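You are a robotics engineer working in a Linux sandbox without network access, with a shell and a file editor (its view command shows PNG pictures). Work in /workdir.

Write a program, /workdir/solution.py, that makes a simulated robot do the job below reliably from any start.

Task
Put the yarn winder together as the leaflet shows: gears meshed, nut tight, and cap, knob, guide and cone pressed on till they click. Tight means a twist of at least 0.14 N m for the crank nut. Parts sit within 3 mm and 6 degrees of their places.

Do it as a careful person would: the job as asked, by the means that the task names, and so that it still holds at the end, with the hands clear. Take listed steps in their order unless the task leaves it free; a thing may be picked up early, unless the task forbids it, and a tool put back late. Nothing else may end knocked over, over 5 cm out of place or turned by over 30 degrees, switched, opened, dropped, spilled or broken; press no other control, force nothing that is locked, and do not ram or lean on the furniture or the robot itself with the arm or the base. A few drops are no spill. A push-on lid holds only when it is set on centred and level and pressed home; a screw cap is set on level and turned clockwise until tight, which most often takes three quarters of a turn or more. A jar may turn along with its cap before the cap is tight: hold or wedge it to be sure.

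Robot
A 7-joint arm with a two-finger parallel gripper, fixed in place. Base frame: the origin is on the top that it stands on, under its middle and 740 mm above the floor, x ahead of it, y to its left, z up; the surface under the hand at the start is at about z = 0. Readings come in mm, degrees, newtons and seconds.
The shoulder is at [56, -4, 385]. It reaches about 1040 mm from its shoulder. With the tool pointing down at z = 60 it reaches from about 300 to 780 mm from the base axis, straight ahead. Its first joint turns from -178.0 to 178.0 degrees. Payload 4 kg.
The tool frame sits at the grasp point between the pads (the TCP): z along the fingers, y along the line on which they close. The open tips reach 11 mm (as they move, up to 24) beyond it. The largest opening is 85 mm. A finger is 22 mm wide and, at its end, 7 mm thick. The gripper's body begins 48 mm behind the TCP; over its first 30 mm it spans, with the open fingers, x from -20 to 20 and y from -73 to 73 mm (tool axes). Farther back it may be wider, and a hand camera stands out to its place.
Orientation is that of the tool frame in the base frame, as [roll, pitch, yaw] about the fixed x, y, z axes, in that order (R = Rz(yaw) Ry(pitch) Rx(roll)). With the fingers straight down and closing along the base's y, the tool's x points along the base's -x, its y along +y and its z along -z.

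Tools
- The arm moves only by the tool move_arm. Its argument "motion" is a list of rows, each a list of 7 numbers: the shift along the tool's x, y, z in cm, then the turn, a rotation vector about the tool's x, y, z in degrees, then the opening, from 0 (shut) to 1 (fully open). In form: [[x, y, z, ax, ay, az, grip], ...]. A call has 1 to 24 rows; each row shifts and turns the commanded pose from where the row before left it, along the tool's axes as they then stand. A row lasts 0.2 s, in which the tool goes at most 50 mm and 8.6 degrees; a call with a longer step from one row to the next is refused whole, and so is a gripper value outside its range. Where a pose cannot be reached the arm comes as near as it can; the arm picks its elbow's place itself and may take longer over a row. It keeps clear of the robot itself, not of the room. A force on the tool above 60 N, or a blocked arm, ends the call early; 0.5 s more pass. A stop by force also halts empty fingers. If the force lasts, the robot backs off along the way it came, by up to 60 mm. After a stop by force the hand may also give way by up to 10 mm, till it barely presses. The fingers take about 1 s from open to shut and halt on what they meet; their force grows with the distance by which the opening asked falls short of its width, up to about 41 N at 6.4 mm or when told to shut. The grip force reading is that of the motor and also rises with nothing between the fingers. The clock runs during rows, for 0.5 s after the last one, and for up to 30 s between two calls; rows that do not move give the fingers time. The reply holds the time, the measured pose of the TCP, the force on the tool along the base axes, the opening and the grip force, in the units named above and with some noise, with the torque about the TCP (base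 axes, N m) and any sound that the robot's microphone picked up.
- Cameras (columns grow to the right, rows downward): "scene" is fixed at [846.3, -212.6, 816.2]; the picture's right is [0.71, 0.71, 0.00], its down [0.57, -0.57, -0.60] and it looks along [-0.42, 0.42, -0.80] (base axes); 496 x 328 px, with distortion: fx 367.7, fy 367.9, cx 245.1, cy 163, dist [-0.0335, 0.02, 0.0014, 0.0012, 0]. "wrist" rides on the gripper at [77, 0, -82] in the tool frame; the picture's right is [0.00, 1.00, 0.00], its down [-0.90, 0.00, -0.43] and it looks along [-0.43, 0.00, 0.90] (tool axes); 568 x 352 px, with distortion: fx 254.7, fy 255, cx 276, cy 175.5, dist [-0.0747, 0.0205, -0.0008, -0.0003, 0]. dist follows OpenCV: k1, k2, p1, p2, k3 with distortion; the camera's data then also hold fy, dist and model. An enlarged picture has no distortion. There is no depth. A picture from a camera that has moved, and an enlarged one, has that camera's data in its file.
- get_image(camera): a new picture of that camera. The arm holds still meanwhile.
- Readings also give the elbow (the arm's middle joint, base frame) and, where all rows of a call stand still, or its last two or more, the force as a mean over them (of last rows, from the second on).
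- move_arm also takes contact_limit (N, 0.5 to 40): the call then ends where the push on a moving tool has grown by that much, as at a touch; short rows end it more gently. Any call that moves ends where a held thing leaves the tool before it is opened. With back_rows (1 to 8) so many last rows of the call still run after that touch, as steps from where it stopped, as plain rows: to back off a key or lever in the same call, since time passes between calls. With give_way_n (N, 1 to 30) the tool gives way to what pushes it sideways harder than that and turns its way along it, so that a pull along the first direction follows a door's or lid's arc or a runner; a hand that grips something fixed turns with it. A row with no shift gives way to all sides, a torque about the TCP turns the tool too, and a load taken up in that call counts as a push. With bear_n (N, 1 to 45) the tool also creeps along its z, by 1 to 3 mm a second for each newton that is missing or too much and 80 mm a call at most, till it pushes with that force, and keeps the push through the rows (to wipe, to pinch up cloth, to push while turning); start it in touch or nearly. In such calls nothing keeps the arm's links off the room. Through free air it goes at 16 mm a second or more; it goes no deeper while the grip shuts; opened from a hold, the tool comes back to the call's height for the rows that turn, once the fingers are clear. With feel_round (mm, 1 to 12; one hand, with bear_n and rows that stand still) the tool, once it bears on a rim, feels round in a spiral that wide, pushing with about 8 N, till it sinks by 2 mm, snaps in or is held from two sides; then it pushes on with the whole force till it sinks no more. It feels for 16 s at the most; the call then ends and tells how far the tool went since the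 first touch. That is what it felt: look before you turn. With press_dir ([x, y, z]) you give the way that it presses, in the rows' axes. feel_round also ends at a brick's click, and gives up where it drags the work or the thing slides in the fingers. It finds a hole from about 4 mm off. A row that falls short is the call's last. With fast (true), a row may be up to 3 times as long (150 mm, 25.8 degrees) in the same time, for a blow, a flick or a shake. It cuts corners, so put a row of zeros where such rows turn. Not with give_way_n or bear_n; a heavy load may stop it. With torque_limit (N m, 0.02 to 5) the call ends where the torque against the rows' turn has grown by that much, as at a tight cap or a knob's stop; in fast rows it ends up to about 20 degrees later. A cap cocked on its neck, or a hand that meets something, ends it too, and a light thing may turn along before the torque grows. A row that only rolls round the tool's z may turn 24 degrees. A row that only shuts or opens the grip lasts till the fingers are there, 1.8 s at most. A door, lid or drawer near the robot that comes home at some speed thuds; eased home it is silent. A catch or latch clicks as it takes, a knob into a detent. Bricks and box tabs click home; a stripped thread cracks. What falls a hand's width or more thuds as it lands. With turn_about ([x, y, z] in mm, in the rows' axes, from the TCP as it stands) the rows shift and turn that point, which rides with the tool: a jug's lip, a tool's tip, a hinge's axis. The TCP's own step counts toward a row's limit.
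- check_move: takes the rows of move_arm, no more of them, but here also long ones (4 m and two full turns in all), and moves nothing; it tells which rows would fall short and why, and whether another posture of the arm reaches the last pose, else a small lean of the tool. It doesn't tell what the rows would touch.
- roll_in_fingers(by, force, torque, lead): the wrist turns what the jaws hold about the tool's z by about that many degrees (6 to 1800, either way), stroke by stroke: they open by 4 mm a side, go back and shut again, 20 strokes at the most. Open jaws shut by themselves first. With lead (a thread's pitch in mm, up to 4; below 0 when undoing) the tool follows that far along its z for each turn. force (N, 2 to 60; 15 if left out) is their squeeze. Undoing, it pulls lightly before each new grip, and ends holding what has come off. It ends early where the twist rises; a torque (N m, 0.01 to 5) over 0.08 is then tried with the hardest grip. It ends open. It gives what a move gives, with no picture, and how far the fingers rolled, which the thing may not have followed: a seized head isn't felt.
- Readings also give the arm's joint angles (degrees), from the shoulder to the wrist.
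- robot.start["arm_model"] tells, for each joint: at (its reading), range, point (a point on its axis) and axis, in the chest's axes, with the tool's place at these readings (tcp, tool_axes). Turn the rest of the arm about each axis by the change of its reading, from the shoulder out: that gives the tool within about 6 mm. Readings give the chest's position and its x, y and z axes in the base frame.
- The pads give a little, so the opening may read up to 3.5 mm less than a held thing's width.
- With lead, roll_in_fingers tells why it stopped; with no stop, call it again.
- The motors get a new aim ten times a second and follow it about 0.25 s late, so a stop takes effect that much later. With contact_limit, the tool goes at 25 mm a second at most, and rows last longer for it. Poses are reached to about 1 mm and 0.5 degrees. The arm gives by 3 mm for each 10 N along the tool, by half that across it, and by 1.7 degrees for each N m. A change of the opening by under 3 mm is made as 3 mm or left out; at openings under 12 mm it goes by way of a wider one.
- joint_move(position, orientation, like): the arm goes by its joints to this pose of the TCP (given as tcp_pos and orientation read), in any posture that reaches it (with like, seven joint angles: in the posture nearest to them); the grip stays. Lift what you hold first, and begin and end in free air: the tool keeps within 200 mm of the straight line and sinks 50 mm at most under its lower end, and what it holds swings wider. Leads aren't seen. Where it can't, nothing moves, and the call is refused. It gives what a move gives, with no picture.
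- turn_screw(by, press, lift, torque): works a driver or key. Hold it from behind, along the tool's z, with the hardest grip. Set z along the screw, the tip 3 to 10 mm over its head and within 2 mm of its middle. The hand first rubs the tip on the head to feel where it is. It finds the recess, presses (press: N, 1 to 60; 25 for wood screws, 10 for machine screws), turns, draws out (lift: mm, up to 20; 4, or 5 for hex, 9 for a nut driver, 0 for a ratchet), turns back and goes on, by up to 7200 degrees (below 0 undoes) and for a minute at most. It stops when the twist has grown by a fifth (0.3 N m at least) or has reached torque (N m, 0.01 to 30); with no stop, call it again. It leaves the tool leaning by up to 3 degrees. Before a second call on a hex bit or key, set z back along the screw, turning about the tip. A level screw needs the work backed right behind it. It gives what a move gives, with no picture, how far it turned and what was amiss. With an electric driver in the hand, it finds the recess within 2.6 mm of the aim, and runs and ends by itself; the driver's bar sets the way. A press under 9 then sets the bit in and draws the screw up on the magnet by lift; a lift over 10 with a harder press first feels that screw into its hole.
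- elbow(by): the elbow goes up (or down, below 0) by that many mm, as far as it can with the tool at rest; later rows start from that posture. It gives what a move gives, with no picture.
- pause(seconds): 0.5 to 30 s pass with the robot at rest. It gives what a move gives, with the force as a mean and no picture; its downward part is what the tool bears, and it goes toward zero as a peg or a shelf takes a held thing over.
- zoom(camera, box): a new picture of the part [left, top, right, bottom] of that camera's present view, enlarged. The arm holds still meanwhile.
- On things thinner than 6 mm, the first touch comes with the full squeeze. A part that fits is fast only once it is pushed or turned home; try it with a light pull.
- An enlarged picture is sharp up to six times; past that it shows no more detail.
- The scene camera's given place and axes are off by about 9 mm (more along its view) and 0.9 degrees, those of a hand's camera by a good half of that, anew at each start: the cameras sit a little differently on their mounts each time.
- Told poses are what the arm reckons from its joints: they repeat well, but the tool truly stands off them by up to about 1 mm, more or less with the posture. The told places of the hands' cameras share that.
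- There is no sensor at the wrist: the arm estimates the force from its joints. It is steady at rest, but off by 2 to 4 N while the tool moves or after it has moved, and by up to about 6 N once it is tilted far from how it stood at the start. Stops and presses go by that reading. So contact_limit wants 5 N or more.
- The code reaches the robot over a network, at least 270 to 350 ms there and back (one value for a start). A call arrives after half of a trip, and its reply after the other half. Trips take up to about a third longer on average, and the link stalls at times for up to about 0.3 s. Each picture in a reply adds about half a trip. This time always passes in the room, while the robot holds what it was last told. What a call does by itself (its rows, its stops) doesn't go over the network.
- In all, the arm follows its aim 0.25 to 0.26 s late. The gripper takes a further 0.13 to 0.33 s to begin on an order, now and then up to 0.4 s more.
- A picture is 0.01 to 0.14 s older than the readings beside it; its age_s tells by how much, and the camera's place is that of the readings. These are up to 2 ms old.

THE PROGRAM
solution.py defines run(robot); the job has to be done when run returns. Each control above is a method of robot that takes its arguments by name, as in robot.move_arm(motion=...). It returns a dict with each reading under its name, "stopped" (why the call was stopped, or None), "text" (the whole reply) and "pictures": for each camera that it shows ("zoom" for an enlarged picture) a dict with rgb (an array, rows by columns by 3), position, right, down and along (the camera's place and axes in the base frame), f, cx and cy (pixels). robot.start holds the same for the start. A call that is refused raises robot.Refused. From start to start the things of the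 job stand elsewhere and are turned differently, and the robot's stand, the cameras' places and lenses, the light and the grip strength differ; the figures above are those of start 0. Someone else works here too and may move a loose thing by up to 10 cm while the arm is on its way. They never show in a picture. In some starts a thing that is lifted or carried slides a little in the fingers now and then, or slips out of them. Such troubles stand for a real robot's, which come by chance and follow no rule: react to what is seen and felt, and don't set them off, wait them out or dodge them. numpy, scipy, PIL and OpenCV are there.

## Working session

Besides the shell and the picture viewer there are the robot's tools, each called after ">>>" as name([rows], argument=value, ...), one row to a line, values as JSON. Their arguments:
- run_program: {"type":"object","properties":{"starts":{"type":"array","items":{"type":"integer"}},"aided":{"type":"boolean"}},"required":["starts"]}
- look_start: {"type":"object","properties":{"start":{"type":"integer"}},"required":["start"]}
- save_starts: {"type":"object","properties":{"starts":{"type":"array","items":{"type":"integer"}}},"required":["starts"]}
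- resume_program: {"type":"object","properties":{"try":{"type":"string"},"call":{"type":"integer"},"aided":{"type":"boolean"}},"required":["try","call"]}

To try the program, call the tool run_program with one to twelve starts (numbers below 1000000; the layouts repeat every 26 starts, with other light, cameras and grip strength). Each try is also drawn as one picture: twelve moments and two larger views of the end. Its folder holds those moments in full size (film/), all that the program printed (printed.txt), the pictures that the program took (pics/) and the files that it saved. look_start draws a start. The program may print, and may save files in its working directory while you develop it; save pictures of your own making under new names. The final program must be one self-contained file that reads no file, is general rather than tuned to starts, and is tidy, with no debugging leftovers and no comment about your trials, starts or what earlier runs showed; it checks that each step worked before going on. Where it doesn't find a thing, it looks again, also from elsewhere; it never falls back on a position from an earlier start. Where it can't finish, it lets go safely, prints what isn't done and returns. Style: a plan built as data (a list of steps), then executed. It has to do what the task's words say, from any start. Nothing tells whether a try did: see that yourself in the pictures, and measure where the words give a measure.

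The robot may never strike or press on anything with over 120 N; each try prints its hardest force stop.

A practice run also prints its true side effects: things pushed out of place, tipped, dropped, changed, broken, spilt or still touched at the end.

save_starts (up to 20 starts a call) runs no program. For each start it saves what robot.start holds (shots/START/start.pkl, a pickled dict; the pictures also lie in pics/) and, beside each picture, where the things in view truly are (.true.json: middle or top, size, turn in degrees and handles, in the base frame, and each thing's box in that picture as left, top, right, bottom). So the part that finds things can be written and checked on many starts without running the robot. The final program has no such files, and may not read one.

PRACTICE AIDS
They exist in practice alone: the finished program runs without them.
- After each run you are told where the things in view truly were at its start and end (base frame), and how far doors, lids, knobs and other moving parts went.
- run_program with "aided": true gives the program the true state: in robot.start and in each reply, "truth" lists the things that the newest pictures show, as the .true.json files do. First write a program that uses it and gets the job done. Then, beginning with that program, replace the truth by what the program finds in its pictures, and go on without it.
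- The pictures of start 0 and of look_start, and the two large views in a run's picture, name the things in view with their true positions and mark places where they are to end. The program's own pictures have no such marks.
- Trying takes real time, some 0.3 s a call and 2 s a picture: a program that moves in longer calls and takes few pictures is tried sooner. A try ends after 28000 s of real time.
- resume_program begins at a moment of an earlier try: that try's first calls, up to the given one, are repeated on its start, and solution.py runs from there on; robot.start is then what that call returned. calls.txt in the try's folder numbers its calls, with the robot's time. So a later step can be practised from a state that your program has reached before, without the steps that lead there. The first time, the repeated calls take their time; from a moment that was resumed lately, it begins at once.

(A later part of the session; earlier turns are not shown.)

```bash
cd /workdir; mkdir -p dev out; cat > dev/sheet.py <<'E'
import pickle, numpy as np, cv2, json
for g in range(0,26,4):
    rows=[]
    for i in range(g,min(g+4,26)):
        s=pickle.load(open(f'shots/{i}/start.pkl','rb'))
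        a=s['pictures']['scene']['rgb']; b=s['pictures']['wrist']['rgb']
        im=np.zeros((420,1400,3),np.uint8)
        im[:a.shape[0],:a.shape[1]]=a[:420,:700]; im[:b.shape[0],700:700+b.shape[1]]=b[:420,:700]
        cv2.putText(im,str(i),(5,20),0,0.7,(255,255,0),2)
        rows.append(im[:360])
    cv2.imwrite(f'out/sheet{g}.png',np.vstack(rows)[:,:,::-1])
for i in range(40):
    s=pickle.load(open(f'shots/{i}/start.pkl','rb'))
    p=s['pictures']
    print(i,s['tcp_pos'],s['orientation'],p['scene']['position'],p['scene']['rgb'].shape,p['scene']['f'],p['wrist']['rgb'].shape,p['wrist']['f'],p['wrist']['position']-s['tcp_pos'],p['wrist']['along'], s['joint angles'])
    T={}
    for c in ('scene','wrist'):
        for t in json.load(open(f'shots/{i}/pics/000_{c}.true.json'))['things']: T[t['name']]=t
    if i<26 or i<30:
      for n in sorted(T): t=T[n]; print('    ',n,t['centre'],t['size'],t['yaw'],t['tilt'],t['foot_top_z'], {k:v for k,v in t.items() if k not in('name','centre','size','yaw','tilt','foot_top_z','box')})
E
python3 dev/sheet.py
```

```text
0 [501.0, -11.0, 333.9] [-180.0, 0.0, -180.0] [ 846.3 -212.6  816.2] (328, 496, 3) 367.7 (352, 568, 3) 254.7 [-76.7   0.   82.4] [ 4.296e-01 -4.000e-04 -9.030e-01] [-43.5, 42.6, -75.6, 91.5, 41.9, 79.2, 143.1]
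     axle cap [726.0, 174.0, 8.0] [18.0, 18.0, 15.0] 143.0 0 [0.0, 15.0] {}
     crank gear [397.0, 100.0, 13.0] [84.0, 84.0, 26.0] 139.0 0 [0.0, 26.0] {}
     crank knob [547.0, 130.0, 9.0] [17.0, 17.0, 40.0] -142.0 90 [0.0, 17.0] {}
     crank nut [421.0, 364.0, 8.0] [26.0, 26.0, 15.0] 151.0 0 [0.0, 15.0] {}
     small gear [486.0, 365.0, 27.0] [39.0, 38.0, 54.0] -62.0 0 [0.0, 54.0] {}
     winding cone [532.0, 351.0, 39.0] [87.0, 86.0, 113.0] 17.0 85 [-16.0, 94.0] {}
     yarn guide [722.0, 291.0, 69.0] [22.0, 17.0, 131.0] 2.0 0 [4.0, 135.0] {}
1 [535.0, 136.2, 335.6] [180.0, 0.0, 179.9] [-131.4   52.9  626.5] (328, 496, 3) 406.4 (352, 568, 3) 254.7 [-76.8   0.3  82.3] [ 0.431   0.0011 -0.9024] [-11.6, 36.6, -48.4, 81.0, 27.5, 74.6, 141.5]
     crank gear [504.0, 344.0, 13.0] [84.0, 84.0, 26.0] 101.0 0 [0.0, 26.0] {}
     crank knob [776.0, -31.0, 9.0] [17.0, 17.0, 40.0] 85.0 90 [0.0, 17.0] {}
     crank nut [911.0, 195.0, 8.0] [26.0, 26.0, 15.0] -126.0 0 [0.0, 15.0] {}
     idler gear [320.0, 216.0, 12.0] [59.0, 58.0, 24.0] -25.0 0 [0.0, 24.0] {}
     leaflet [480.0, 507.0, 133.0] [420.0, 193.0, 265.0] 0.0 0 [0.0, 265.0] {}
     peg block [752.0, 269.0, 17.0] [150.0, 80.0, 33.0] -6.0 0 [0.0, 33.0] {}
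     small gear [408.0, 135.0, 27.0] [39.0, 38.0, 54.0] -89.0 0 [0.0, 54.0] {}
     winding cone [604.0, 126.0, 38.0] [87.0, 86.0, 113.0] -49.0 88 [-23.0, 100.0] {}
     yarn guide [801.0, 264.0, 69.0] [22.0, 17.0, 131.0] -6.0 0 [4.0, 135.0] {}
2 [543.8, -12.4, 298.8] [179.9, 0.2, 180.0] [ 128.4 -144.9  792.1] (328, 496, 3) 414.5 (352, 568, 3) 254.7 [-77.2   0.2  81.9] [ 0.4337  0.0018 -0.9011] [-33.3, 40.5, -55.6, 87.1, 34.6, 70.6, 152.5]
     axle cap [530.0, 215.0, 8.0] [18.0, 18.0, 15.0] 129.0 0 [0.0, 15.0] {}
     crank gear [417.0, 155.0, 13.0] [84.0, 84.0, 26.0] -2.0 0 [0.0, 26.0] {}
     crank knob [648.0, 414.0, 9.0] [17.0, 17.0, 40.0] 29.0 90 [0.0, 17.0] {}
     crank nut [579.0, 426.0, 8.0] [26.0, 26.0, 15.0] -56.0 0 [0.0, 15.0] {}
     idler gear [272.0, 315.0, 12.0] [59.0, 58.0, 24.0] 7.0 0 [0.0, 24.0] {}
     small gear [363.0, 397.0, 27.0] [39.0, 38.0, 54.0] -113.0 0 [0.0, 54.0] {}
     winding cone [602.0, 369.0, 30.0] [87.0, 86.0, 113.0] 106.0 110 [-32.0, 93.0] {}
     yarn guide [851.0, 259.0, 69.0] [22.0, 17.0, 131.0] 27.0 0 [4.0, 135.0] {}
3 [423.6, 182.7, 290.2] [180.0, 0.0, -180.0] [-150.5  -11.9  673.6] (328, 496, 3) 378.1 (352, 568, 3) 254.7 [-77.1  -0.1  82.2] [ 4.305e-01  5.000e-04 -9.026e-01] [0.0, 25.3, -37.0, 103.1, 17.7, 57.5, 136.0]
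     axle cap [606.0, 400.0, 8.0] [18.0, 18.0, 15.0] -10.0 0 [0.0, 15.0] {}
     crank gear [191.0, 330.0, 13.0] [84.0, 84.0, 26.0] 50.0 0 [0.0, 26.0] {}
     crank knob [832.0, 263.0, 9.0] [17.0, 17.0, 40.0] 136.0 90 [0.0, 17.0] {}
     crank nut [516.0, 411.0, 8.0] [26.0, 26.0, 15.0] -163.0 0 [0.0, 15.0] {}
     idler gear [440.0, 403.0, 12.0] [59.0, 58.0, 24.0] -48.0 0 [0.0, 24.0] {}
     leaflet [470.0, 574.0, 133.0] [420.0, 193.0, 265.0] 0.0 0 [0.0, 265.0] {}
     small gear [300.0, 251.0, 27.0] [39.0, 38.0, 54.0] -61.0 0 [0.0, 54.0] {}
     winding cone [618.0, 223.0, 30.0] [87.0, 86.0, 113.0] -43.0 110 [-32.0, 93.0] {}
     yarn guide [808.0, 353.0, 69.0] [22.0, 17.0, 131.0] -6.0 0 [4.0, 135.0] {}
4 [270.6, 471.1, 290.4] [180.0, 0.0, 179.9] [ 199.2 -197.8  911.2] (328, 496, 3) 293.1 (352, 568, 3) 254.7 [-76.8   0.2  82.3] [ 4.307e-01 -1.000e-04 -9.025e-01] [61.4, 33.9, -7.4, 81.8, 4.6, 64.6, 110.5]
     axle cap [579.0, 175.0, 8.0] [18.0, 18.0, 15.0] 44.0 0 [0.0, 15.0] {}
     brass nut [125.0, 200.0, 8.0] [26.0, 26.0, 15.0] 180.0 0 [0.0, 15.0] {}
     crank gear [328.0, 108.0, 13.0] [84.0, 84.0, 26.0] -84.0 0 [0.0, 26.0] {}
     crank knob [566.0, 400.0, 9.0] [17.0, 17.0, 40.0] -115.0 90 [0.0, 17.0] {}
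     crank nut [525.0, 348.0, 8.0] [26.0, 26.0, 15.0] 96.0 0 [0.0, 15.0] {}
     flower painting [65.0, 405.0, 60.0] [150.0, 14.0, 110.0] 0.0 0 [5.0, 115.0] {}
     idler gear [508.0, 107.0, 12.0] [59.0, 58.0, 24.0] 141.0 0 [0.0, 24.0] {}
     leaflet [577.0, 555.0, 133.0] [420.0, 193.0, 265.0] -1.0 0 [0.0, 265.0] {}
     ledge peg [119.0, 285.0, 25.0] [16.0, 16.0, 39.0] 0.0 0 [5.0, 44.0] {}
     peg stand [95.0, 285.0, 13.0] [90.0, 44.0, 26.0] 0.0 0 [0.0, 26.0] {}
     slotted block [65.0, 405.0, 10.0] [170.0, 60.0, 20.0] 0.0 0 [0.0, 20.0] {}
     small gear [328.0, 352.0, 27.0] [39.0, 38.0, 54.0] -141.0 0 [0.0, 54.0] {}
     winding cone [697.0, 110.0, 39.0] [87.0, 86.0, 113.0] 92.0 85 [-16.0, 94.0] {}
     yarn guide [924.0, 370.0, 69.0] [22.0, 17.0, 131.0] 3.0 0 [4.0, 135.0] {}
5 [291.8, 358.1, 351.8] [179.9, 0.1, -180.0] [ 835.8 -197.1  860.9] (328, 496, 3) 396.7 (352, 568, 3) 254.7 [-76.7  -0.1  82.2] [ 0.4302  0.0018 -0.9027] [52.8, 19.1, -5.6, 93.8, 2.0, 67.1, 121.1]
     axle cap [481.0, 96.0, 8.0] [18.0, 18.0, 15.0] 77.0 0 [0.0, 15.0] {}
     crank gear [151.0, 233.0, 13.0] [84.0, 84.0, 26.0] 107.0 0 [0.0, 26.0] {}
     crank knob [458.0, 144.0, 9.0] [17.0, 17.0, 40.0] 72.0 90 [0.0, 17.0] {}
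     crank nut [765.0, 231.0, 8.0] [26.0, 26.0, 15.0] -62.0 0 [0.0, 15.0] {}
     flower painting [-35.0, 355.0, 60.0] [150.0, 14.0, 110.0] 0.0 0 [5.0, 115.0] {}
     idler gear [248.0, 339.0, 12.0] [59.0, 58.0, 24.0] 75.0 0 [0.0, 24.0] {}
     leaflet [470.0, 524.0, 133.0] [420.0, 193.0, 265.0] 0.0 0 [0.0, 265.0] {}
     small gear [457.0, 320.0, 27.0] [39.0, 38.0, 54.0] -136.0 0 [0.0, 54.0] {}
     winding cone [532.0, 98.0, 39.0] [87.0, 86.0, 113.0] 15.0 85 [-16.0, 94.0] {}
     yarn guide [759.0, 348.0, 69.0] [22.0, 17.0, 131.0] 2.0 0 [4.0, 135.0] {}
6 [446.7, -28.4, 364.2] [179.9, 0.0, 179.7] [-61.5 -76.8 710.3] (328, 496, 3) 387.8 (352, 568, 3) 254.7 [-76.9   0.2  82.5] [ 0.4299 -0.0011 -0.9029] [-53.1, 52.0, -100.7, 97.6, 50.8, 93.6, 130.3]
     axle cap [716.0, 162.0, 8.0] [18.0, 18.0, 15.0] -21.0 0 [0.0, 15.0] {}
     crank gear [394.0, 64.0, 13.0] [84.0, 84.0, 26.0] 96.0 0 [0.0, 26.0] {}
     crank knob [507.0, 84.0, 9.0] [17.0, 17.0, 40.0] -130.0 90 [0.0, 17.0] {}
     crank nut [650.0, 155.0, 8.0] [26.0, 26.0, 15.0] -24.0 0 [0.0, 15.0] {}
     small gear [428.0, 166.0, 27.0] [39.0, 38.0, 54.0] -86.0 0 [0.0, 54.0] {}
     winding cone [875.0, 145.0, 33.0] [87.0, 86.0, 113.0] 175.0 102 [-31.0, 97.0] {}
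     yarn guide [765.0, 263.0, 69.0] [22.0, 17.0, 131.0] -17.0 0 [4.0, 135.0] {}
7 [363.3, 245.4, 279.8] [180.0, 0.0, 180.0] [578.9 640.7 874.9] (328, 496, 3) 366.1 (352, 568, 3) 254.7 [-77.1  -0.7  82.5] [ 4.307e-01  9.000e-04 -9.025e-01] [28.5, 20.4, -13.5, 107.6, 5.9, 52.6, 135.2]
     axle cap [354.0, 73.0, 8.0] [18.0, 18.0, 15.0] 117.0 0 [0.0, 15.0] {}
     crank gear [560.0, 200.0, 13.0] [84.0, 84.0, 26.0] 122.0 0 [0.0, 26.0] {}
     crank knob [484.0, -105.0, 9.0] [17.0, 17.0, 40.0] 96.0 90 [0.0, 17.0] {}
     crank nut [391.0, 143.0, 8.0] [26.0, 26.0, 15.0] -28.0 0 [0.0, 15.0] {}
     idler gear [806.0, 168.0, 12.0] [59.0, 58.0, 24.0] -15.0 0 [0.0, 24.0] {}
     small gear [550.0, -21.0, 27.0] [39.0, 38.0, 54.0] -9.0 0 [0.0, 54.0] {}
     winding cone [342.0, -194.0, 43.0] [87.0, 86.0, 113.0] 100.0 113 [-31.0, 116.0] {}
     yarn guide [223.0, -236.0, 69.0] [22.0, 17.0, 131.0] -174.0 0 [4.0, 135.0] {}
8 [450.9, 90.7, 368.2] [180.0, 0.0, 180.0] [-55.4 -15.  900.6] (328, 496, 3) 341.5 (352, 568, 3) 254.7 [-76.8   0.1  82.3] [ 4.305e-01 -7.000e-04 -9.026e-01] [-20.9, 20.9, -46.5, 95.2, 15.9, 70.7, 151.1]
     axle cap [461.0, 199.0, 8.0] [18.0, 18.0, 15.0] 122.0 0 [0.0, 15.0] {}
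     crank gear [341.0, 180.0, 13.0] [84.0, 84.0, 26.0] -115.0 0 [0.0, 26.0] {}
     crank knob [797.0, 136.0, 9.0] [17.0, 17.0, 40.0] 87.0 90 [0.0, 17.0] {}
     crank nut [630.0, 189.0, 8.0] [26.0, 26.0, 15.0] -4.0 0 [0.0, 15.0] {}
     idler gear [323.0, 391.0, 12.0] [59.0, 58.0, 24.0] -165.0 0 [0.0, 24.0] {}
     small gear [50.0, 366.0, 27.0] [39.0, 38.0, 54.0] 60.0 0 [0.0, 54.0] {}
     winding cone [509.0, 307.0, 40.0] [87.0, 86.0, 113.0] -55.0 92 [-14.0, 94.0] {}
     yarn guide [711.0, 326.0, 69.0] [22.0, 17.0, 131.0] -18.0 0 [4.0, 135.0] {}
9 [541.3, 49.1, 321.0] [180.0, 0.1, 179.9] [  1.9 -18.3 862.9] (328, 496, 3) 331.1 (352, 568, 3) 254.7 [-76.8   0.3  82.2] [ 0.431  -0.0021 -0.9024] [-26.2, 39.2, -56.5, 84.7, 33.3, 73.9, 146.3]
     axle cap [725.0, 269.0, 8.0] [18.0, 18.0, 15.0] -106.0 0 [0.0, 15.0] {}
     crank gear [387.0, 46.0, 13.0] [84.0, 84.0, 26.0] -154.0 0 [0.0, 26.0] {}
     crank knob [689.0, 390.0, 9.0] [17.0, 17.0, 40.0] -38.0 90 [0.0, 17.0] {}
     crank nut [568.0, 431.0, 8.0] [26.0, 26.0, 15.0] 87.0 0 [0.0, 15.0] {}
     idler gear [266.0, 420.0, 12.0] [59.0, 58.0, 24.0] -121.0 0 [0.0, 24.0] {}
     small gear [486.0, 392.0, 27.0] [39.0, 38.0, 54.0] 96.0 0 [0.0, 54.0] {}
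     winding cone [662.0, 202.0, 38.0] [87.0, 86.0, 113.0] -55.0 88 [-23.0, 100.0] {}
     yarn guide [887.0, 357.0, 69.0] [22.0, 17.0, 131.0] -3.0 0 [4.0, 135.0] {}
10 [449.3, 98.3, 367.6] [-179.9, 0.0, 179.8] [740.1  66.6 956.7] (328, 496, 3) 360.6 (352, 568, 3) 254.7 [-77.    0.5  82.3] [ 0.431  -0.0022 -0.9023] [-19.3, 20.8, -45.7, 95.2, 15.7, 70.6, 150.0]
     axle cap [402.0, 412.0, 8.0] [18.0, 18.0, 15.0] -130.0 0 [0.0, 15.0] {}
     crank gear [431.0, 142.0, 13.0] [84.0, 84.0, 26.0] 20.0 0 [0.0, 26.0] {}
     crank knob [732.0, 111.0, 9.0] [17.0, 17.0, 40.0] -58.0 90 [0.0, 17.0] {}
     crank nut [615.0, 128.0, 8.0] [26.0, 26.0, 15.0] -161.0 0 [0.0, 15.0] {}
     idler gear [211.0, 330.0, 12.0] [59.0, 58.0, 24.0] 127.0 0 [0.0, 24.0] {}
     small gear [341.0, 127.0, 27.0] [39.0, 38.0, 54.0] 86.0 0 [0.0, 54.0] {}
     winding cone [609.0, 199.0, 38.0] [87.0, 86.0, 113.0] 97.0 88 [-23.0, 100.0] {}
     yarn guide [716.0, 374.0, 69.0] [22.0, 17.0, 131.0] -6.0 0 [4.0, 135.0] {}
11 [539.8, 63.2, 361.5] [179.9, 0.1, 180.0] [-610.3 -455.4 1307.5] (328, 496, 3) 421.8 (352, 568, 3) 254.7 [-77.   -0.3  82.4] [ 0.4309  0.0014 -0.9024] [-23.7, 36.2, -55.3, 80.0, 29.6, 79.0, 148.1]
     axle cap [695.0, 91.0, 8.0] [18.0, 18.0, 15.0] -72.0 0 [0.0, 15.0] {}
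     crank gear [304.0, 404.0, 13.0] [84.0, 84.0, 26.0] -108.0 0 [0.0, 26.0] {}
     crank knob [476.0, 423.0, 9.0] [17.0, 17.0, 40.0] -94.0 90 [0.0, 17.0] {}
     crank nut [581.0, 201.0, 8.0] [26.0, 26.0, 15.0] -165.0 0 [0.0, 15.0] {}
     idler gear [127.0, 474.0, 12.0] [59.0, 58.0, 24.0] 4.0 0 [0.0, 24.0] {}
     winding cone [386.0, 101.0, 39.0] [87.0, 86.0, 113.0] 159.0 85 [-16.0, 94.0] {}
     yarn guide [759.0, 293.0, 69.0] [22.0, 17.0, 131.0] -17.0 0 [4.0, 135.0] {}
12 [448.5, 177.7, 366.6] [-179.9, 0.1, 179.9] [1017.4  -32.4  829.1] (328, 496, 3) 384.7 (352, 568, 3) 254.7 [-77.5   0.3  82.1] [ 0.4319 -0.0018 -0.9019] [-6.7, 24.6, -45.8, 90.7, 18.4, 72.4, 137.9]
     axle cap [757.0, 117.0, 8.0] [18.0, 18.0, 15.0] 133.0 0 [0.0, 15.0] {}
     crank gear [505.0, 123.0, 13.0] [84.0, 84.0, 26.0] 86.0 0 [0.0, 26.0] {}
     crank knob [823.0, 165.0, 9.0] [17.0, 17.0, 40.0] -131.0 90 [0.0, 17.0] {}
     crank nut [581.0, 341.0, 8.0] [26.0, 26.0, 15.0] -68.0 0 [0.0, 15.0] {}
     idler gear [295.0, 400.0, 12.0] [59.0, 58.0, 24.0] -98.0 0 [0.0, 24.0] {}
     leaflet [568.0, 491.0, 133.0] [420.0, 193.0, 265.0] -3.0 0 [0.0, 265.0] {}
     small gear [200.0, 221.0, 27.0] [39.0, 38.0, 54.0] 152.0 0 [0.0, 54.0] {}
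     winding cone [689.0, 107.0, 39.0] [87.0, 86.0, 113.0] -178.0 85 [-16.0, 94.0] {}
     yarn guide [851.0, 306.0, 69.0] [22.0, 17.0, 131.0] -2.0 0 [4.0, 135.0] {}
13 [417.4, 225.6, 303.9] [179.9, -0.1, 179.9] [ 416.9 -354.2 1064.7] (328, 496, 3) 363.2 (352, 568, 3) 254.7 [-76.5   0.2  82.6] [ 4.279e-01  9.000e-04 -9.038e-01] [13.5, 23.9, -25.9, 99.1, 11.7, 59.8, 136.5]
     axle cap [619.0, -311.0, 8.0] [18.0, 18.0, 15.0] 65.0 0 [0.0, 15.0] {}
     brass nut [117.0, 166.0, 8.0] [26.0, 26.0, 15.0] 135.0 0 [0.0, 15.0] {}
     crank gear [415.0, 56.0, 13.0] [84.0, 84.0, 26.0] 169.0 0 [0.0, 26.0] {}
     crank knob [691.0, -160.0, 9.0] [17.0, 17.0, 40.0] -114.0 90 [0.0, 17.0] {}
     crank nut [650.0, -392.0, 8.0] [26.0, 26.0, 15.0] 176.0 0 [0.0, 15.0] {}
     flower painting [262.0, 311.0, 60.0] [150.0, 14.0, 110.0] -45.0 0 [5.0, 115.0] {}
     idler gear [300.0, -29.0, 12.0] [59.0, 58.0, 24.0] -2.0 0 [0.0, 24.0] {}
     leaflet [738.0, 73.0, 133.0] [420.0, 193.0, 265.0] -45.0 0 [0.0, 265.0] {}
     ledge peg [181.0, 222.0, 25.0] [16.0, 16.0, 39.0] -45.0 0 [5.0, 44.0] {}
     peg stand [198.0, 205.0, 13.0] [90.0, 44.0, 26.0] -45.0 0 [0.0, 26.0] {}
     slotted block [262.0, 311.0, 10.0] [170.0, 60.0, 20.0] -45.0 0 [0.0, 20.0] {}
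     small gear [349.0, -122.0, 27.0] [39.0, 38.0, 54.0] 26.0 0 [0.0, 54.0] {}
     winding cone [473.0, -124.0, 37.0] [87.0, 86.0, 113.0] -165.0 100 [-21.0, 95.0] {}
     yarn guide [810.0, -348.0, 69.0] [22.0, 17.0, 131.0] -47.0 0 [4.0, 135.0] {}
14 [505.2, 270.5, 286.2] [-180.0, -0.1, 180.0] [ 53.2 493.8 721.3] (328, 496, 3) 249.8 (352, 568, 3) 254.7 [-76.9   0.7  82.6] [ 4.292e-01 -2.000e-04 -9.032e-01] [17.3, 36.9, -24.0, 80.5, 15.5, 65.9, 136.6]
     axle cap [284.0, 171.0, 8.0] [18.0, 18.0, 15.0] 102.0 0 [0.0, 15.0] {}
     crank gear [185.0, 223.0, 13.0] [84.0, 84.0, 26.0] -151.0 0 [0.0, 26.0] {}
     crank knob [546.0, 197.0, 9.0] [17.0, 17.0, 40.0] 25.0 90 [0.0, 17.0] {}
     crank nut [716.0, 142.0, 8.0] [26.0, 26.0, 15.0] 123.0 0 [0.0, 15.0] {}
     idler gear [457.0, 174.0, 12.0] [59.0, 58.0, 24.0] -73.0 0 [0.0, 24.0] {}
     leaflet [345.0, 552.0, 133.0] [420.0, 193.0, 265.0] 1.0 0 [0.0, 265.0] {}
     peg block [739.0, 313.0, 17.0] [150.0, 80.0, 33.0] 6.0 0 [0.0, 33.0] {}
     small gear [182.0, 364.0, 27.0] [39.0, 38.0, 54.0] 27.0 0 [0.0, 54.0] {}
     winding cone [548.0, 318.0, 28.0] [87.0, 86.0, 113.0] -179.0 117 [-47.0, 103.0] {}
     yarn guide [788.0, 319.0, 69.0] [22.0, 17.0, 131.0] 6.0 0 [4.0, 135.0] {}
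15 [287.2, 359.3, 368.0] [180.0, 0.0, 180.0] [-158.7   -8.4  748.9] (328, 496, 3) 379.6 (352, 568, 3) 254.7 [-76.5  -0.4  82.3] [ 4.305e-01 -7.000e-04 -9.026e-01] [54.6, 18.1, -3.9, 92.0, 1.3, 70.0, 121.2]
     axle cap [659.0, 391.0, 8.0] [18.0, 18.0, 15.0] 147.0 0 [0.0, 15.0] {}
     crank gear [361.0, 121.0, 13.0] [84.0, 84.0, 26.0] -29.0 0 [0.0, 26.0] {}
     crank knob [667.0, 229.0, 9.0] [17.0, 17.0, 40.0] -60.0 90 [0.0, 17.0] {}
     crank nut [564.0, 180.0, 8.0] [26.0, 26.0, 15.0] -130.0 0 [0.0, 15.0] {}
     idler gear [261.0, 337.0, 12.0] [59.0, 58.0, 24.0] -66.0 0 [0.0, 24.0] {}
     leaflet [571.0, 543.0, 133.0] [420.0, 193.0, 265.0] -1.0 0 [0.0, 265.0] {}
     small gear [202.0, 451.0, 27.0] [39.0, 38.0, 54.0] 102.0 0 [0.0, 54.0] {}
     winding cone [688.0, 347.0, 33.0] [87.0, 86.0, 113.0] 164.0 102 [-31.0, 97.0] {}
     yarn guide [859.0, 374.0, 69.0] [22.0, 17.0, 131.0] 24.0 0 [4.0, 135.0] {}
16 [452.0, 84.9, 359.1] [180.0, 0.1, 179.9] [ 911.1 -130.6  853.4] (328, 496, 3) 307.5 (352, 568, 3) 254.7 [-77.4   0.1  82.1] [ 4.298e-01 -5.000e-04 -9.029e-01] [-34.0, 32.0, -71.9, 96.0, 31.4, 75.3, 136.2]
     axle cap [554.0, 205.0, 8.0] [18.0, 18.0, 15.0] 95.0 0 [0.0, 15.0] {}
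< truncated 73 characters >0] {}
     crank knob [509.0, 180.0, 9.0] [17.0, 17.0, 40.0] 42.0 90 [0.0, 17.0] {}
     crank nut [380.0, 188.0, 8.0] [26.0, 26.0, 15.0] 136.0 0 [0.0, 15.0] {}
     idler gear [280.0, 415.0, 12.0] [59.0, 58.0, 24.0] -166.0 0 [0.0, 24.0] {}
     small gear [196.0, 367.0, 27.0] [39.0, 38.0, 54.0] -177.0 0 [0.0, 54.0] {}
     winding cone [791.0, 95.0, 36.0] [87.0, 86.0, 113.0] 90.0 94 [-28.0, 100.0] {}
     yarn guide [754.0, 352.0, 69.0] [22.0, 17.0, 131.0] 0.0 0 [4.0, 135.0] {}
17 [279.1, -465.4, 320.4] [-180.0, 0.0, 179.8] [-199.4   27.1 1179.3] (328, 496, 3) 421.8 (352, 568, 3) 254.7 [-77.1   0.6  82.3] [ 0.4304 -0.0023 -0.9026] [-59.0, 31.7, 9.8, 79.7, -5.5, 69.1, -110.9]
     axle cap [623.0, -305.0, 8.0] [18.0, 18.0, 15.0] 102.0 0 [0.0, 15.0] {}
     crank gear [413.0, -164.0, 13.0] [84.0, 84.0, 26.0] 33.0 0 [0.0, 26.0] {}
     crank knob [601.0, -147.0, 9.0] [17.0, 17.0, 40.0] -51.0 90 [0.0, 17.0] {}
     crank nut [625.0, -82.0, 8.0] [26.0, 26.0, 15.0] -32.0 0 [0.0, 15.0] {}
     idler gear [277.0, -85.0, 12.0] [59.0, 58.0, 24.0] 78.0 0 [0.0, 24.0] {}
     small gear [557.0, 43.0, 27.0] [39.0, 38.0, 54.0] 92.0 0 [0.0, 54.0] {}
     winding cone [467.0, -200.0, 39.0] [87.0, 86.0, 113.0] 105.0 85 [-16.0, 94.0] {}
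     yarn guide [766.0, -247.0, 69.0] [22.0, 17.0, 131.0] -29.0 0 [4.0, 135.0] {}
18 [443.1, 195.0, 364.3] [-179.9, -0.1, 179.9] [ 964.9 -108.9  824.9] (328, 496, 3) 419.7 (352, 568, 3) 254.7 [-76.7   0.7  82.3] [ 0.4296 -0.0032 -0.903 ] [1.0, 23.1, -37.2, 90.6, 14.5, 71.3, 139.2]
     axle cap [589.0, 142.0, 8.0] [18.0, 18.0, 15.0] -176.0 0 [0.0, 15.0] {}
     crank gear [353.0, 162.0, 13.0] [84.0, 84.0, 26.0] 108.0 0 [0.0, 26.0] {}
     crank knob [514.0, 61.0, 9.0] [17.0, 17.0, 40.0] -99.0 90 [0.0, 17.0] {}
     crank nut [681.0, 145.0, 8.0] [26.0, 26.0, 15.0] -178.0 0 [0.0, 15.0] {}
     idler gear [464.0, 187.0, 12.0] [59.0, 58.0, 24.0] 64.0 0 [0.0, 24.0] {}
     small gear [228.0, 308.0, 27.0] [39.0, 38.0, 54.0] 111.0 0 [0.0, 54.0] {}
     winding cone [653.0, 270.0, 41.0] [87.0, 86.0, 113.0] 54.0 111 [-31.0, 114.0] {}
     yarn guide [811.0, 359.0, 69.0] [22.0, 17.0, 131.0] 10.0 0 [4.0, 135.0] {}
19 [349.0, 387.1, 307.7] [-180.0, 0.0, 180.0] [  40.1 -261.6  843.1] (328, 496, 3) 393.9 (352, 568, 3) 254.7 [-77.   -0.5  82.5] [ 4.311e-01 -7.000e-04 -9.023e-01] [48.9, 28.7, -6.5, 87.3, 3.5, 64.1, 123.8]
     axle cap [575.0, 332.0, 8.0] [18.0, 18.0, 15.0] -163.0 0 [0.0, 15.0] {}
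     crank gear [435.0, 58.0, 13.0] [84.0, 84.0, 26.0] -113.0 0 [0.0, 26.0] {}
     crank knob [484.0, 168.0, 9.0] [17.0, 17.0, 40.0] 173.0 90 [-2.0, 19.0] {}
     crank nut [590.0, 75.0, 8.0] [26.0, 26.0, 15.0] -180.0 0 [0.0, 15.0] {}
     flower painting [15.0, 355.0, 60.0] [150.0, 14.0, 110.0] 0.0 0 [5.0, 115.0] {}
     leaflet [519.0, 516.0, 133.0] [420.0, 193.0, 265.0] -2.0 0 [0.0, 265.0] {}
     slotted block [15.0, 355.0, 10.0] [170.0, 60.0, 20.0] 0.0 0 [0.0, 20.0] {}
     small gear [353.0, 305.0, 27.0] [39.0, 38.0, 54.0] -100.0 0 [0.0, 54.0] {}
     winding cone [771.0, 190.0, 33.0] [87.0, 86.0, 113.0] -138.0 102 [-31.0, 97.0] {}
     yarn guide [872.0, 310.0, 69.0] [22.0, 17.0, 131.0] -2.0 0 [4.0, 135.0] {}
20 [327.8, 289.7, 277.9] [180.0, 0.0, 179.9] [ 690.  -181.7  979.6] (328, 496, 3) 292.5 (352, 568, 3) 254.7 [-76.8   0.1  82.5] [ 4.296e-01 -3.000e-04 -9.030e-01] [41.2, 20.6, -7.8, 107.2, 3.4, 52.4, 129.4]
     axle cap [727.0, 26.0, 8.0] [18.0, 18.0, 15.0] -171.0 0 [0.0, 15.0] {}
     crank gear [189.0, 195.0, 13.0] [84.0, 84.0, 26.0] 43.0 0 [0.0, 26.0] {}
     crank knob [436.0, 121.0, 9.0] [17.0, 17.0, 40.0] -167.0 90 [0.0, 17.0] {}
     crank nut [868.0, 66.0, 8.0] [26.0, 26.0, 15.0] -40.0 0 [0.0, 15.0] {}
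     flower painting [15.0, 355.0, 60.0] [150.0, 14.0, 110.0] 0.0 0 [5.0, 115.0] {}
     idler gear [395.0, 358.0, 12.0] [59.0, 58.0, 24.0] -113.0 0 [0.0, 24.0] {}
     leaflet [520.0, 523.0, 133.0] [420.0, 193.0, 265.0] 0.0 0 [0.0, 265.0] {}
     peg stand [45.0, 235.0, 13.0] [90.0, 44.0, 26.0] 0.0 0 [0.0, 26.0] {}
     slotted block [15.0, 355.0, 10.0] [170.0, 60.0, 20.0] 0.0 0 [0.0, 20.0] {}
     small gear [333.0, 225.0, 27.0] [39.0, 38.0, 54.0] -32.0 0 [0.0, 54.0] {}
     winding cone [582.0, 343.0, 38.0] [87.0, 86.0, 113.0] 165.0 91 [-25.0, 100.0] {}
     yarn guide [847.0, 261.0, 69.0] [22.0, 17.0, 131.0] -1.0 0 [4.0, 135.0] {}
21 [442.5, -315.0, 368.2] [-179.9, 0.0, -180.0] [566.5 706.8 799.6] (328, 496, 3) 317.0 (352, 568, 3) 254.7 [-77.2   0.2  82.2] [ 0.4298 -0.0018 -0.903 ] [-30.0, 27.2, 15.4, 78.4, -7.1, 75.2, -134.4]
     axle cap [500.0, -66.0, 8.0] [18.0, 18.0, 15.0] -51.0 0 [0.0, 15.0] {}
     crank gear [415.0, 248.0, 13.0] [84.0, 84.0, 26.0] 20.0 0 [0.0, 26.0] {}
     crank knob [320.0, 110.0, 9.0] [17.0, 17.0, 40.0] -92.0 90 [0.0, 17.0] {}
     crank nut [468.0, -103.0, 8.0] [26.0, 26.0, 15.0] 118.0 0 [0.0, 15.0] {}
     idler gear [607.0, 321.0, 12.0] [59.0, 58.0, 24.0] 60.0 0 [0.0, 24.0] {}
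     leaflet [629.0, -139.0, 133.0] [420.0, 193.0, 265.0] -135.0 0 [0.0, 265.0] {}
     peg block [219.0, -184.0, 17.0] [150.0, 80.0, 33.0] -101.0 0 [0.0, 33.0] {}
     small gear [584.0, 177.0, 27.0] [39.0, 38.0, 54.0] 17.0 0 [0.0, 54.0] {}
     winding cone [497.0, 119.0, 37.0] [87.0, 86.0, 113.0] 40.0 100 [-21.0, 95.0] {}
     yarn guide [210.0, -232.0, 69.0] [22.0, 17.0, 131.0] -101.0 0 [4.0, 135.0] {}
22 [470.0, 272.8, 336.5] [-180.0, 0.0, 180.0] [-294.7 -163.2 1090.2] (328, 496, 3) 421.8 (352, 568, 3) 254.7 [-77.   -0.3  82.3] [ 4.298e-01  6.000e-04 -9.029e-01] [19.5, 30.1, -22.8, 81.8, 11.9, 70.5, 136.6]
     axle cap [667.0, 50.0, 8.0] [18.0, 18.0, 15.0] -83.0 0 [0.0, 15.0] {}
     crank gear [294.0, 173.0, 13.0] [84.0, 84.0, 26.0] -175.0 0 [0.0, 26.0] {}
     crank knob [424.0, 129.0, 9.0] [17.0, 17.0, 40.0] -63.0 90 [0.0, 17.0] {}
     crank nut [375.0, 176.0, 8.0] [26.0, 26.0, 15.0] 81.0 0 [0.0, 15.0] {}
     idler gear [164.0, 317.0, 12.0] [59.0, 58.0, 24.0] 100.0 0 [0.0, 24.0] {}
     leaflet [496.0, 551.0, 133.0] [420.0, 193.0, 265.0] 0.0 0 [0.0, 265.0] {}
     peg block [750.0, 358.0, 17.0] [150.0, 80.0, 33.0] 5.0 0 [0.0, 33.0] {}
     small gear [449.0, 222.0, 27.0] [39.0, 38.0, 54.0] -70.0 0 [0.0, 54.0] {}
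     winding cone [530.0, 345.0, 41.0] [87.0, 86.0, 113.0] -133.0 111 [-31.0, 114.0] {}
     yarn guide [799.0, 362.0, 69.0] [22.0, 17.0, 131.0] 5.0 0 [4.0, 135.0] {}
23 [477.9, 258.8, 367.8] [180.0, 0.0, 180.0] [-1217.3  -119.9  1393.6] (328, 496, 3) 421.8 (352, 568, 3) 254.7 [-76.7  -0.2  82.5] [ 4.301e-01  2.000e-04 -9.028e-01] [19.1, 28.2, -20.4, 78.3, 9.8, 75.2, 140.2]
     axle cap [798.0, -116.0, 8.0] [18.0, 18.0, 15.0] -23.0 0 [0.0, 15.0] {}
     crank gear [314.0, 123.0, 13.0] [84.0, 84.0, 26.0] 173.0 0 [0.0, 26.0] {}
     crank knob [696.0, -101.0, 9.0] [17.0, 17.0, 40.0] -11.0 90 [0.0, 17.0] {}
     crank nut [707.0, -380.0, 8.0] [26.0, 26.0, 15.0] 129.0 0 [0.0, 15.0] {}
     flower painting [191.0, 382.0, 60.0] [150.0, 14.0, 110.0] -45.0 0 [5.0, 115.0] {}
     idler gear [278.0, -170.0, 12.0] [59.0, 58.0, 24.0] -77.0 0 [0.0, 24.0] {}
     leaflet [667.0, 144.0, 133.0] [420.0, 193.0, 265.0] -45.0 0 [0.0, 265.0] {}
     small gear [629.0, -42.0, 27.0] [39.0, 38.0, 54.0] 100.0 0 [0.0, 54.0] {}
     winding cone [543.0, -257.0, 39.0] [87.0, 86.0, 113.0] 4.0 85 [-16.0, 94.0] {}
     yarn guide [721.0, -265.0, 69.0] [22.0, 17.0, 131.0] -45.0 0 [4.0, 135.0] {}
24 [285.0, -376.7, 272.3] [-179.9, 0.0, -180.0] [ -26.6 -604.6 1040. ] (328, 496, 3) 372.5 (352, 568, 3) 254.7 [-77.3   0.   82.2] [ 0.4312 -0.002  -0.9023] [-57.6, 25.6, 2.5, 99.8, -1.3, 54.5, -119.5]
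     axle cap [219.0, -349.0, 8.0] [18.0, 18.0, 15.0] 170.0 0 [0.0, 15.0] {}
     crank gear [146.0, -229.0, 13.0] [84.0, 84.0, 26.0] 27.0 0 [0.0, 26.0] {}
     crank knob [317.0, -818.0, 9.0] [17.0, 17.0, 40.0] 143.0 90 [0.0, 17.0] {}
     crank nut [375.0, -646.0, 8.0] [26.0, 26.0, 15.0] -25.0 0 [0.0, 15.0] {}
     idler gear [252.0, -106.0, 12.0] [59.0, 58.0, 24.0] -122.0 0 [0.0, 24.0] {}
     leaflet [555.0, -503.0, 133.0] [420.0, 193.0, 265.0] -85.0 0 [0.0, 265.0] {}
     peg block [246.0, -591.0, 17.0] [150.0, 80.0, 33.0] -121.0 0 [0.0, 33.0] {}
     small gear [451.0, -127.0, 27.0] [39.0, 38.0, 54.0] 161.0 0 [0.0, 54.0] {}
     winding cone [244.0, -452.0, 34.0] [87.0, 86.0, 113.0] 69.0 109 [-40.0, 108.0] {}
     yarn guide [221.0, -634.0, 69.0] [22.0, 17.0, 131.0] -121.0 0 [4.0, 135.0] {}
25 [422.9, 340.5, 335.9] [-180.0, 0.0, -179.9] [ 844.2 -136.   922.5] (328, 496, 3) 421.3 (352, 568, 3) 254.7 [-76.5   0.   82.1] [ 0.4301  0.0017 -0.9028] [38.1, 29.2, -8.0, 81.1, 4.1, 69.9, 133.7]
     axle cap [419.0, 204.0, 8.0] [18.0, 18.0, 15.0] -174.0 0 [0.0, 15.0] {}
     crank gear [288.0, 177.0, 13.0] [84.0, 84.0, 26.0] -78.0 0 [0.0, 26.0] {}
     crank knob [739.0, 499.0, 9.0] [17.0, 17.0, 40.0] 158.0 90 [0.0, 17.0] {}
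     crank nut [471.0, 152.0, 8.0] [26.0, 26.0, 15.0] -177.0 0 [0.0, 15.0] {}
     idler gear [130.0, 341.0, 12.0] [59.0, 58.0, 24.0] 146.0 0 [0.0, 24.0] {}
     leaflet [401.0, 556.0, 133.0] [420.0, 193.0, 265.0] -2.0 0 [0.0, 265.0] {}
     peg block [720.0, 291.0, 17.0] [150.0, 80.0, 33.0] -21.0 0 [0.0, 33.0] {}
     small gear [407.0, 403.0, 27.0] [39.0, 38.0, 54.0] 77.0 0 [0.0, 54.0] {}
     winding cone [693.0, 246.0, 44.0] [87.0, 86.0, 113.0] 144.0 83 [-23.0, 111.0] {}
     yarn guide [766.0, 273.0, 69.0] [22.0, 17.0, 131.0] -21.0 0 [4.0, 135.0] {}
26 [543.4, 11.9, 351.3] [180.0, 0.0, 179.9] [ 858.1 -241.4  790.1] (328, 496, 3) 378.5 (352, 568, 3) 254.7 [-77.3   0.1  82.3] [ 4.327e-01  7.000e-04 -9.015e-01] [-35.0, 44.3, -71.6, 81.1, 41.8, 83.8, 144.4]
     axle cap [726.0, 174.0, 8.0] [18.0, 18.0, 15.0] 143.0 0 [0.0, 15.0] {}
     crank gear [397.0, 100.0, 13.0] [84.0, 84.0, 26.0] 139.0 0 [0.0, 26.0] {}
     crank knob [547.0, 130.0, 9.0] [17.0, 17.0, 40.0] -142.0 90 [0.0, 17.0] {}
     crank nut [421.0, 364.0, 8.0] [26.0, 26.0, 15.0] 151.0 0 [0.0, 15.0] {}
     idler gear [64.0, 281.0, 12.0] [59.0, 58.0, 24.0] 165.0 0 [0.0, 24.0] {}
     small gear [486.0, 365.0, 27.0] [39.0, 38.0, 54.0] -62.0 0 [0.0, 54.0] {}
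     winding cone [532.0, 351.0, 39.0] [87.0, 86.0, 113.0] 17.0 85 [-16.0, 94.0] {}
     yarn guide [722.0, 291.0, 69.0] [22.0, 17.0, 131.0] 2.0 0 [4.0, 135.0] {}
27 [484.6, 244.4, 334.5] [-180.0, -0.1, -180.0] [ 584.7 -145.6 1006.2] (328, 496, 3) 381.5 (352, 568, 3) 254.7 [-76.8   0.6  82.7] [ 4.286e-01  2.000e-04 -9.034e-01] [12.7, 30.8, -27.9, 82.3, 14.7, 70.5, 137.9]
     axle cap [624.0, 92.0, 8.0] [18.0, 18.0, 15.0] 52.0 0 [0.0, 15.0] {}
     crank gear [504.0, 344.0, 13.0] [84.0, 84.0, 26.0] 101.0 0 [0.0, 26.0] {}
     crank knob [776.0, -31.0, 9.0] [17.0, 17.0, 40.0] 85.0 90 [0.0, 17.0] {}
     crank nut [911.0, 196.0, 8.0] [26.0, 26.0, 15.0] -126.0 0 [0.0, 15.0] {}
     idler gear [320.0, 217.0, 12.0] [59.0, 58.0, 24.0] -25.0 0 [0.0, 24.0] {}
     leaflet [480.0, 508.0, 133.0] [420.0, 193.0, 265.0] 0.0 0 [0.0, 265.0] {}
     peg block [751.0, 269.0, 17.0] [150.0, 80.0, 33.0] -6.0 0 [0.0, 33.0] {}
     small gear [408.0, 135.0, 27.0] [39.0, 38.0, 54.0] -89.0 0 [0.0, 54.0] {}
     winding cone [604.0, 127.0, 38.0] [87.0, 86.0, 113.0] -49.0 88 [-23.0, 100.0] {}
     yarn guide [801.0, 265.0, 69.0] [22.0, 17.0, 131.0] -6.0 0 [4.0, 135.0] {}
28 [481.9, 251.6, 357.5] [180.0, 0.1, -180.0] [ 52.2 493.6 721.2] (328, 496, 3) 199.4 (352, 568, 3) 254.7 [-77.   -0.7  82.2] [ 0.4322  0.0018 -0.9018] [17.0, 28.8, -22.2, 79.7, 11.0, 73.5, 140.2]
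     axle cap [530.0, 215.0, 8.0] [18.0, 18.0, 15.0] 129.0 0 [0.0, 15.0] {}
     crank gear [417.0, 155.0, 13.0] [84.0, 84.0, 26.0] -2.0 0 [0.0, 26.0] {}
     crank knob [648.0, 414.0, 9.0] [17.0, 17.0, 40.0] 29.0 90 [0.0, 17.0] {}
     crank nut [579.0, 426.0, 8.0] [26.0, 26.0, 15.0] -56.0 0 [0.0, 15.0] {}
     idler gear [272.0, 315.0, 12.0] [59.0, 58.0, 24.0] 7.0 0 [0.0, 24.0] {}
     leaflet [520.0, 573.0, 133.0] [420.0, 193.0, 265.0] 0.0 0 [0.0, 265.0] {}
     small gear [363.0, 397.0, 27.0] [39.0, 38.0, 54.0] -113.0 0 [0.0, 54.0] {}
     winding cone [602.0, 369.0, 30.0] [87.0, 86.0, 113.0] 106.0 110 [-32.0, 93.0] {}
     yarn guide [851.0, 259.0, 69.0] [22.0, 17.0, 131.0] 27.0 0 [4.0, 135.0] {}
29 [460.2, 9.3, 336.3] [180.0, 0.1, 180.0] [894.9 -50.6 871.9] (328, 496, 3) 349.5 (352, 568, 3) 254.7 [-77.2   0.2  82.3] [ 4.313e-01 -9.000e-04 -9.022e-01] [-45.6, 36.4, -75.6, 98.9, 36.7, 74.2, 142.0]
     axle cap [607.0, 399.0, 8.0] [18.0, 18.0, 15.0] -10.0 0 [0.0, 15.0] {}
     crank gear [191.0, 329.0, 13.0] [84.0, 84.0, 26.0] 50.0 0 [0.0, 26.0] {}
     crank knob [832.0, 262.0, 9.0] [17.0, 17.0, 40.0] 136.0 90 [0.0, 17.0] {}
     crank nut [516.0, 411.0, 8.0] [26.0, 26.0, 15.0] -163.0 0 [0.0, 15.0] {}
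     idler gear [440.0, 403.0, 12.0] [59.0, 58.0, 24.0] -48.0 0 [0.0, 24.0] {}
     small gear [300.0, 251.0, 27.0] [39.0, 38.0, 54.0] -61.0 0 [0.0, 54.0] {}
     winding cone [618.0, 223.0, 30.0] [87.0, 86.0, 113.0] -43.0 110 [-32.0, 93.0] {}
     yarn guide [808.0, 353.0, 69.0] [22.0, 17.0, 131.0] -6.0 0 [4.0, 135.0] {}
30 [502.3, -113.5, 341.4] [-180.0, 0.1, 179.9] [ 157.5 -234.4  809.5] (328, 496, 3) 354.6 (352, 568, 3) 254.7 [-77.2   0.4  82.5] [ 4.307e-01  3.000e-04 -9.025e-01] [18.8, 28.8, 51.4, 90.7, -23.4, 71.8, -143.4]
31 [477.1, -104.1, 350.9] [179.9, 0.0, -180.0] [ 903.2 -346.1  710.3] (328, 496, 3) 421.8 (352, 568, 3) 254.7 [-76.6  -0.1  82.3] [ 0.4297  0.0019 -0.903 ] [20.9, 24.3, 50.9, 94.5, -19.8, 70.7, -145.9]
32 [526.3, -193.4, 345.3] [-180.0, 0.0, -180.0] [ -67.6 -720.2  770.2] (328, 496, 3) 421.8 (352, 568, 3) 254.7 [-77.5  -0.2  82.3] [ 0.4312  0.0017 -0.9023] [2.5, 33.2, 43.1, 79.9, -22.7, 75.7, -138.5]
33 [493.4, 263.1, 279.8] [-180.0, 0.0, 180.0] [ 658.3 1117.8  847.2] (328, 496, 3) 421.8 (352, 568, 3) 254.7 [-76.6   0.   82.2] [ 0.4306 -0.0013 -0.9026] [17.0, 35.5, -23.4, 84.3, 15.0, 63.3, 136.6]
34 [310.3, 434.7, 302.5] [180.0, 0.0, 180.0] [-431.9 -125.8 1018.2] (328, 496, 3) 421.8 (352, 568, 3) 254.7 [-76.6   0.4  82.2] [ 0.4296  0.0012 -0.9031] [54.9, 31.5, -8.0, 83.8, 4.6, 65.0, 116.2]
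35 [451.7, 119.0, 322.2] [-180.0, 0.0, -179.9] [ 999.9 -143.8  911.5] (328, 496, 3) 380.3 (352, 568, 3) 254.7 [-76.9  -0.1  82. ] [ 4.319e-01 -4.000e-04 -9.019e-01] [-18.8, 27.0, -51.2, 99.1, 23.0, 65.0, 140.7]
36 [154.4, 433.0, 308.6] [-180.0, 0.0, 179.9] [ 490.9   65.1 1033.4] (328, 496, 3) 247.0 (352, 568, 3) 254.7 [-77.2   0.5  82.2] [ 0.4304 -0.0025 -0.9027] [70.9, 24.1, -9.5, 95.1, 4.5, 61.2, 98.1]
37 [266.4, 473.6, 280.9] [180.0, 0.0, 179.9] [ 732.3   46.5 1034.1] (328, 496, 3) 329.2 (352, 568, 3) 254.7 [-76.7   0.3  82.3] [ 0.4301 -0.0011 -0.9028] [63.3, 34.4, -5.1, 82.6, 3.2, 63.1, 111.0]
38 [204.7, 368.8, 264.1] [-180.0, 0.0, -180.0] [-172.4   11.5  613.9] (328, 496, 3) 359.5 (352, 568, 3) 254.7 [-77.5   0.1  82.2] [ 4.292e-01 -9.000e-04 -9.032e-01] [59.8, 22.4, -11.5, 108.0, 5.7, 50.2, 105.9]
39 [541.0, -47.1, 355.6] [180.0, -0.1, -180.0] [ 427.7 -485.9  955. ] (328, 496, 3) 364.1 (352, 568, 3) 254.7 [-76.5  -0.2  82.5] [ 4.295e-01 -3.000e-04 -9.030e-01] [22.8, 30.6, 46.7, 83.2, -22.5, 75.9, -154.6]
```

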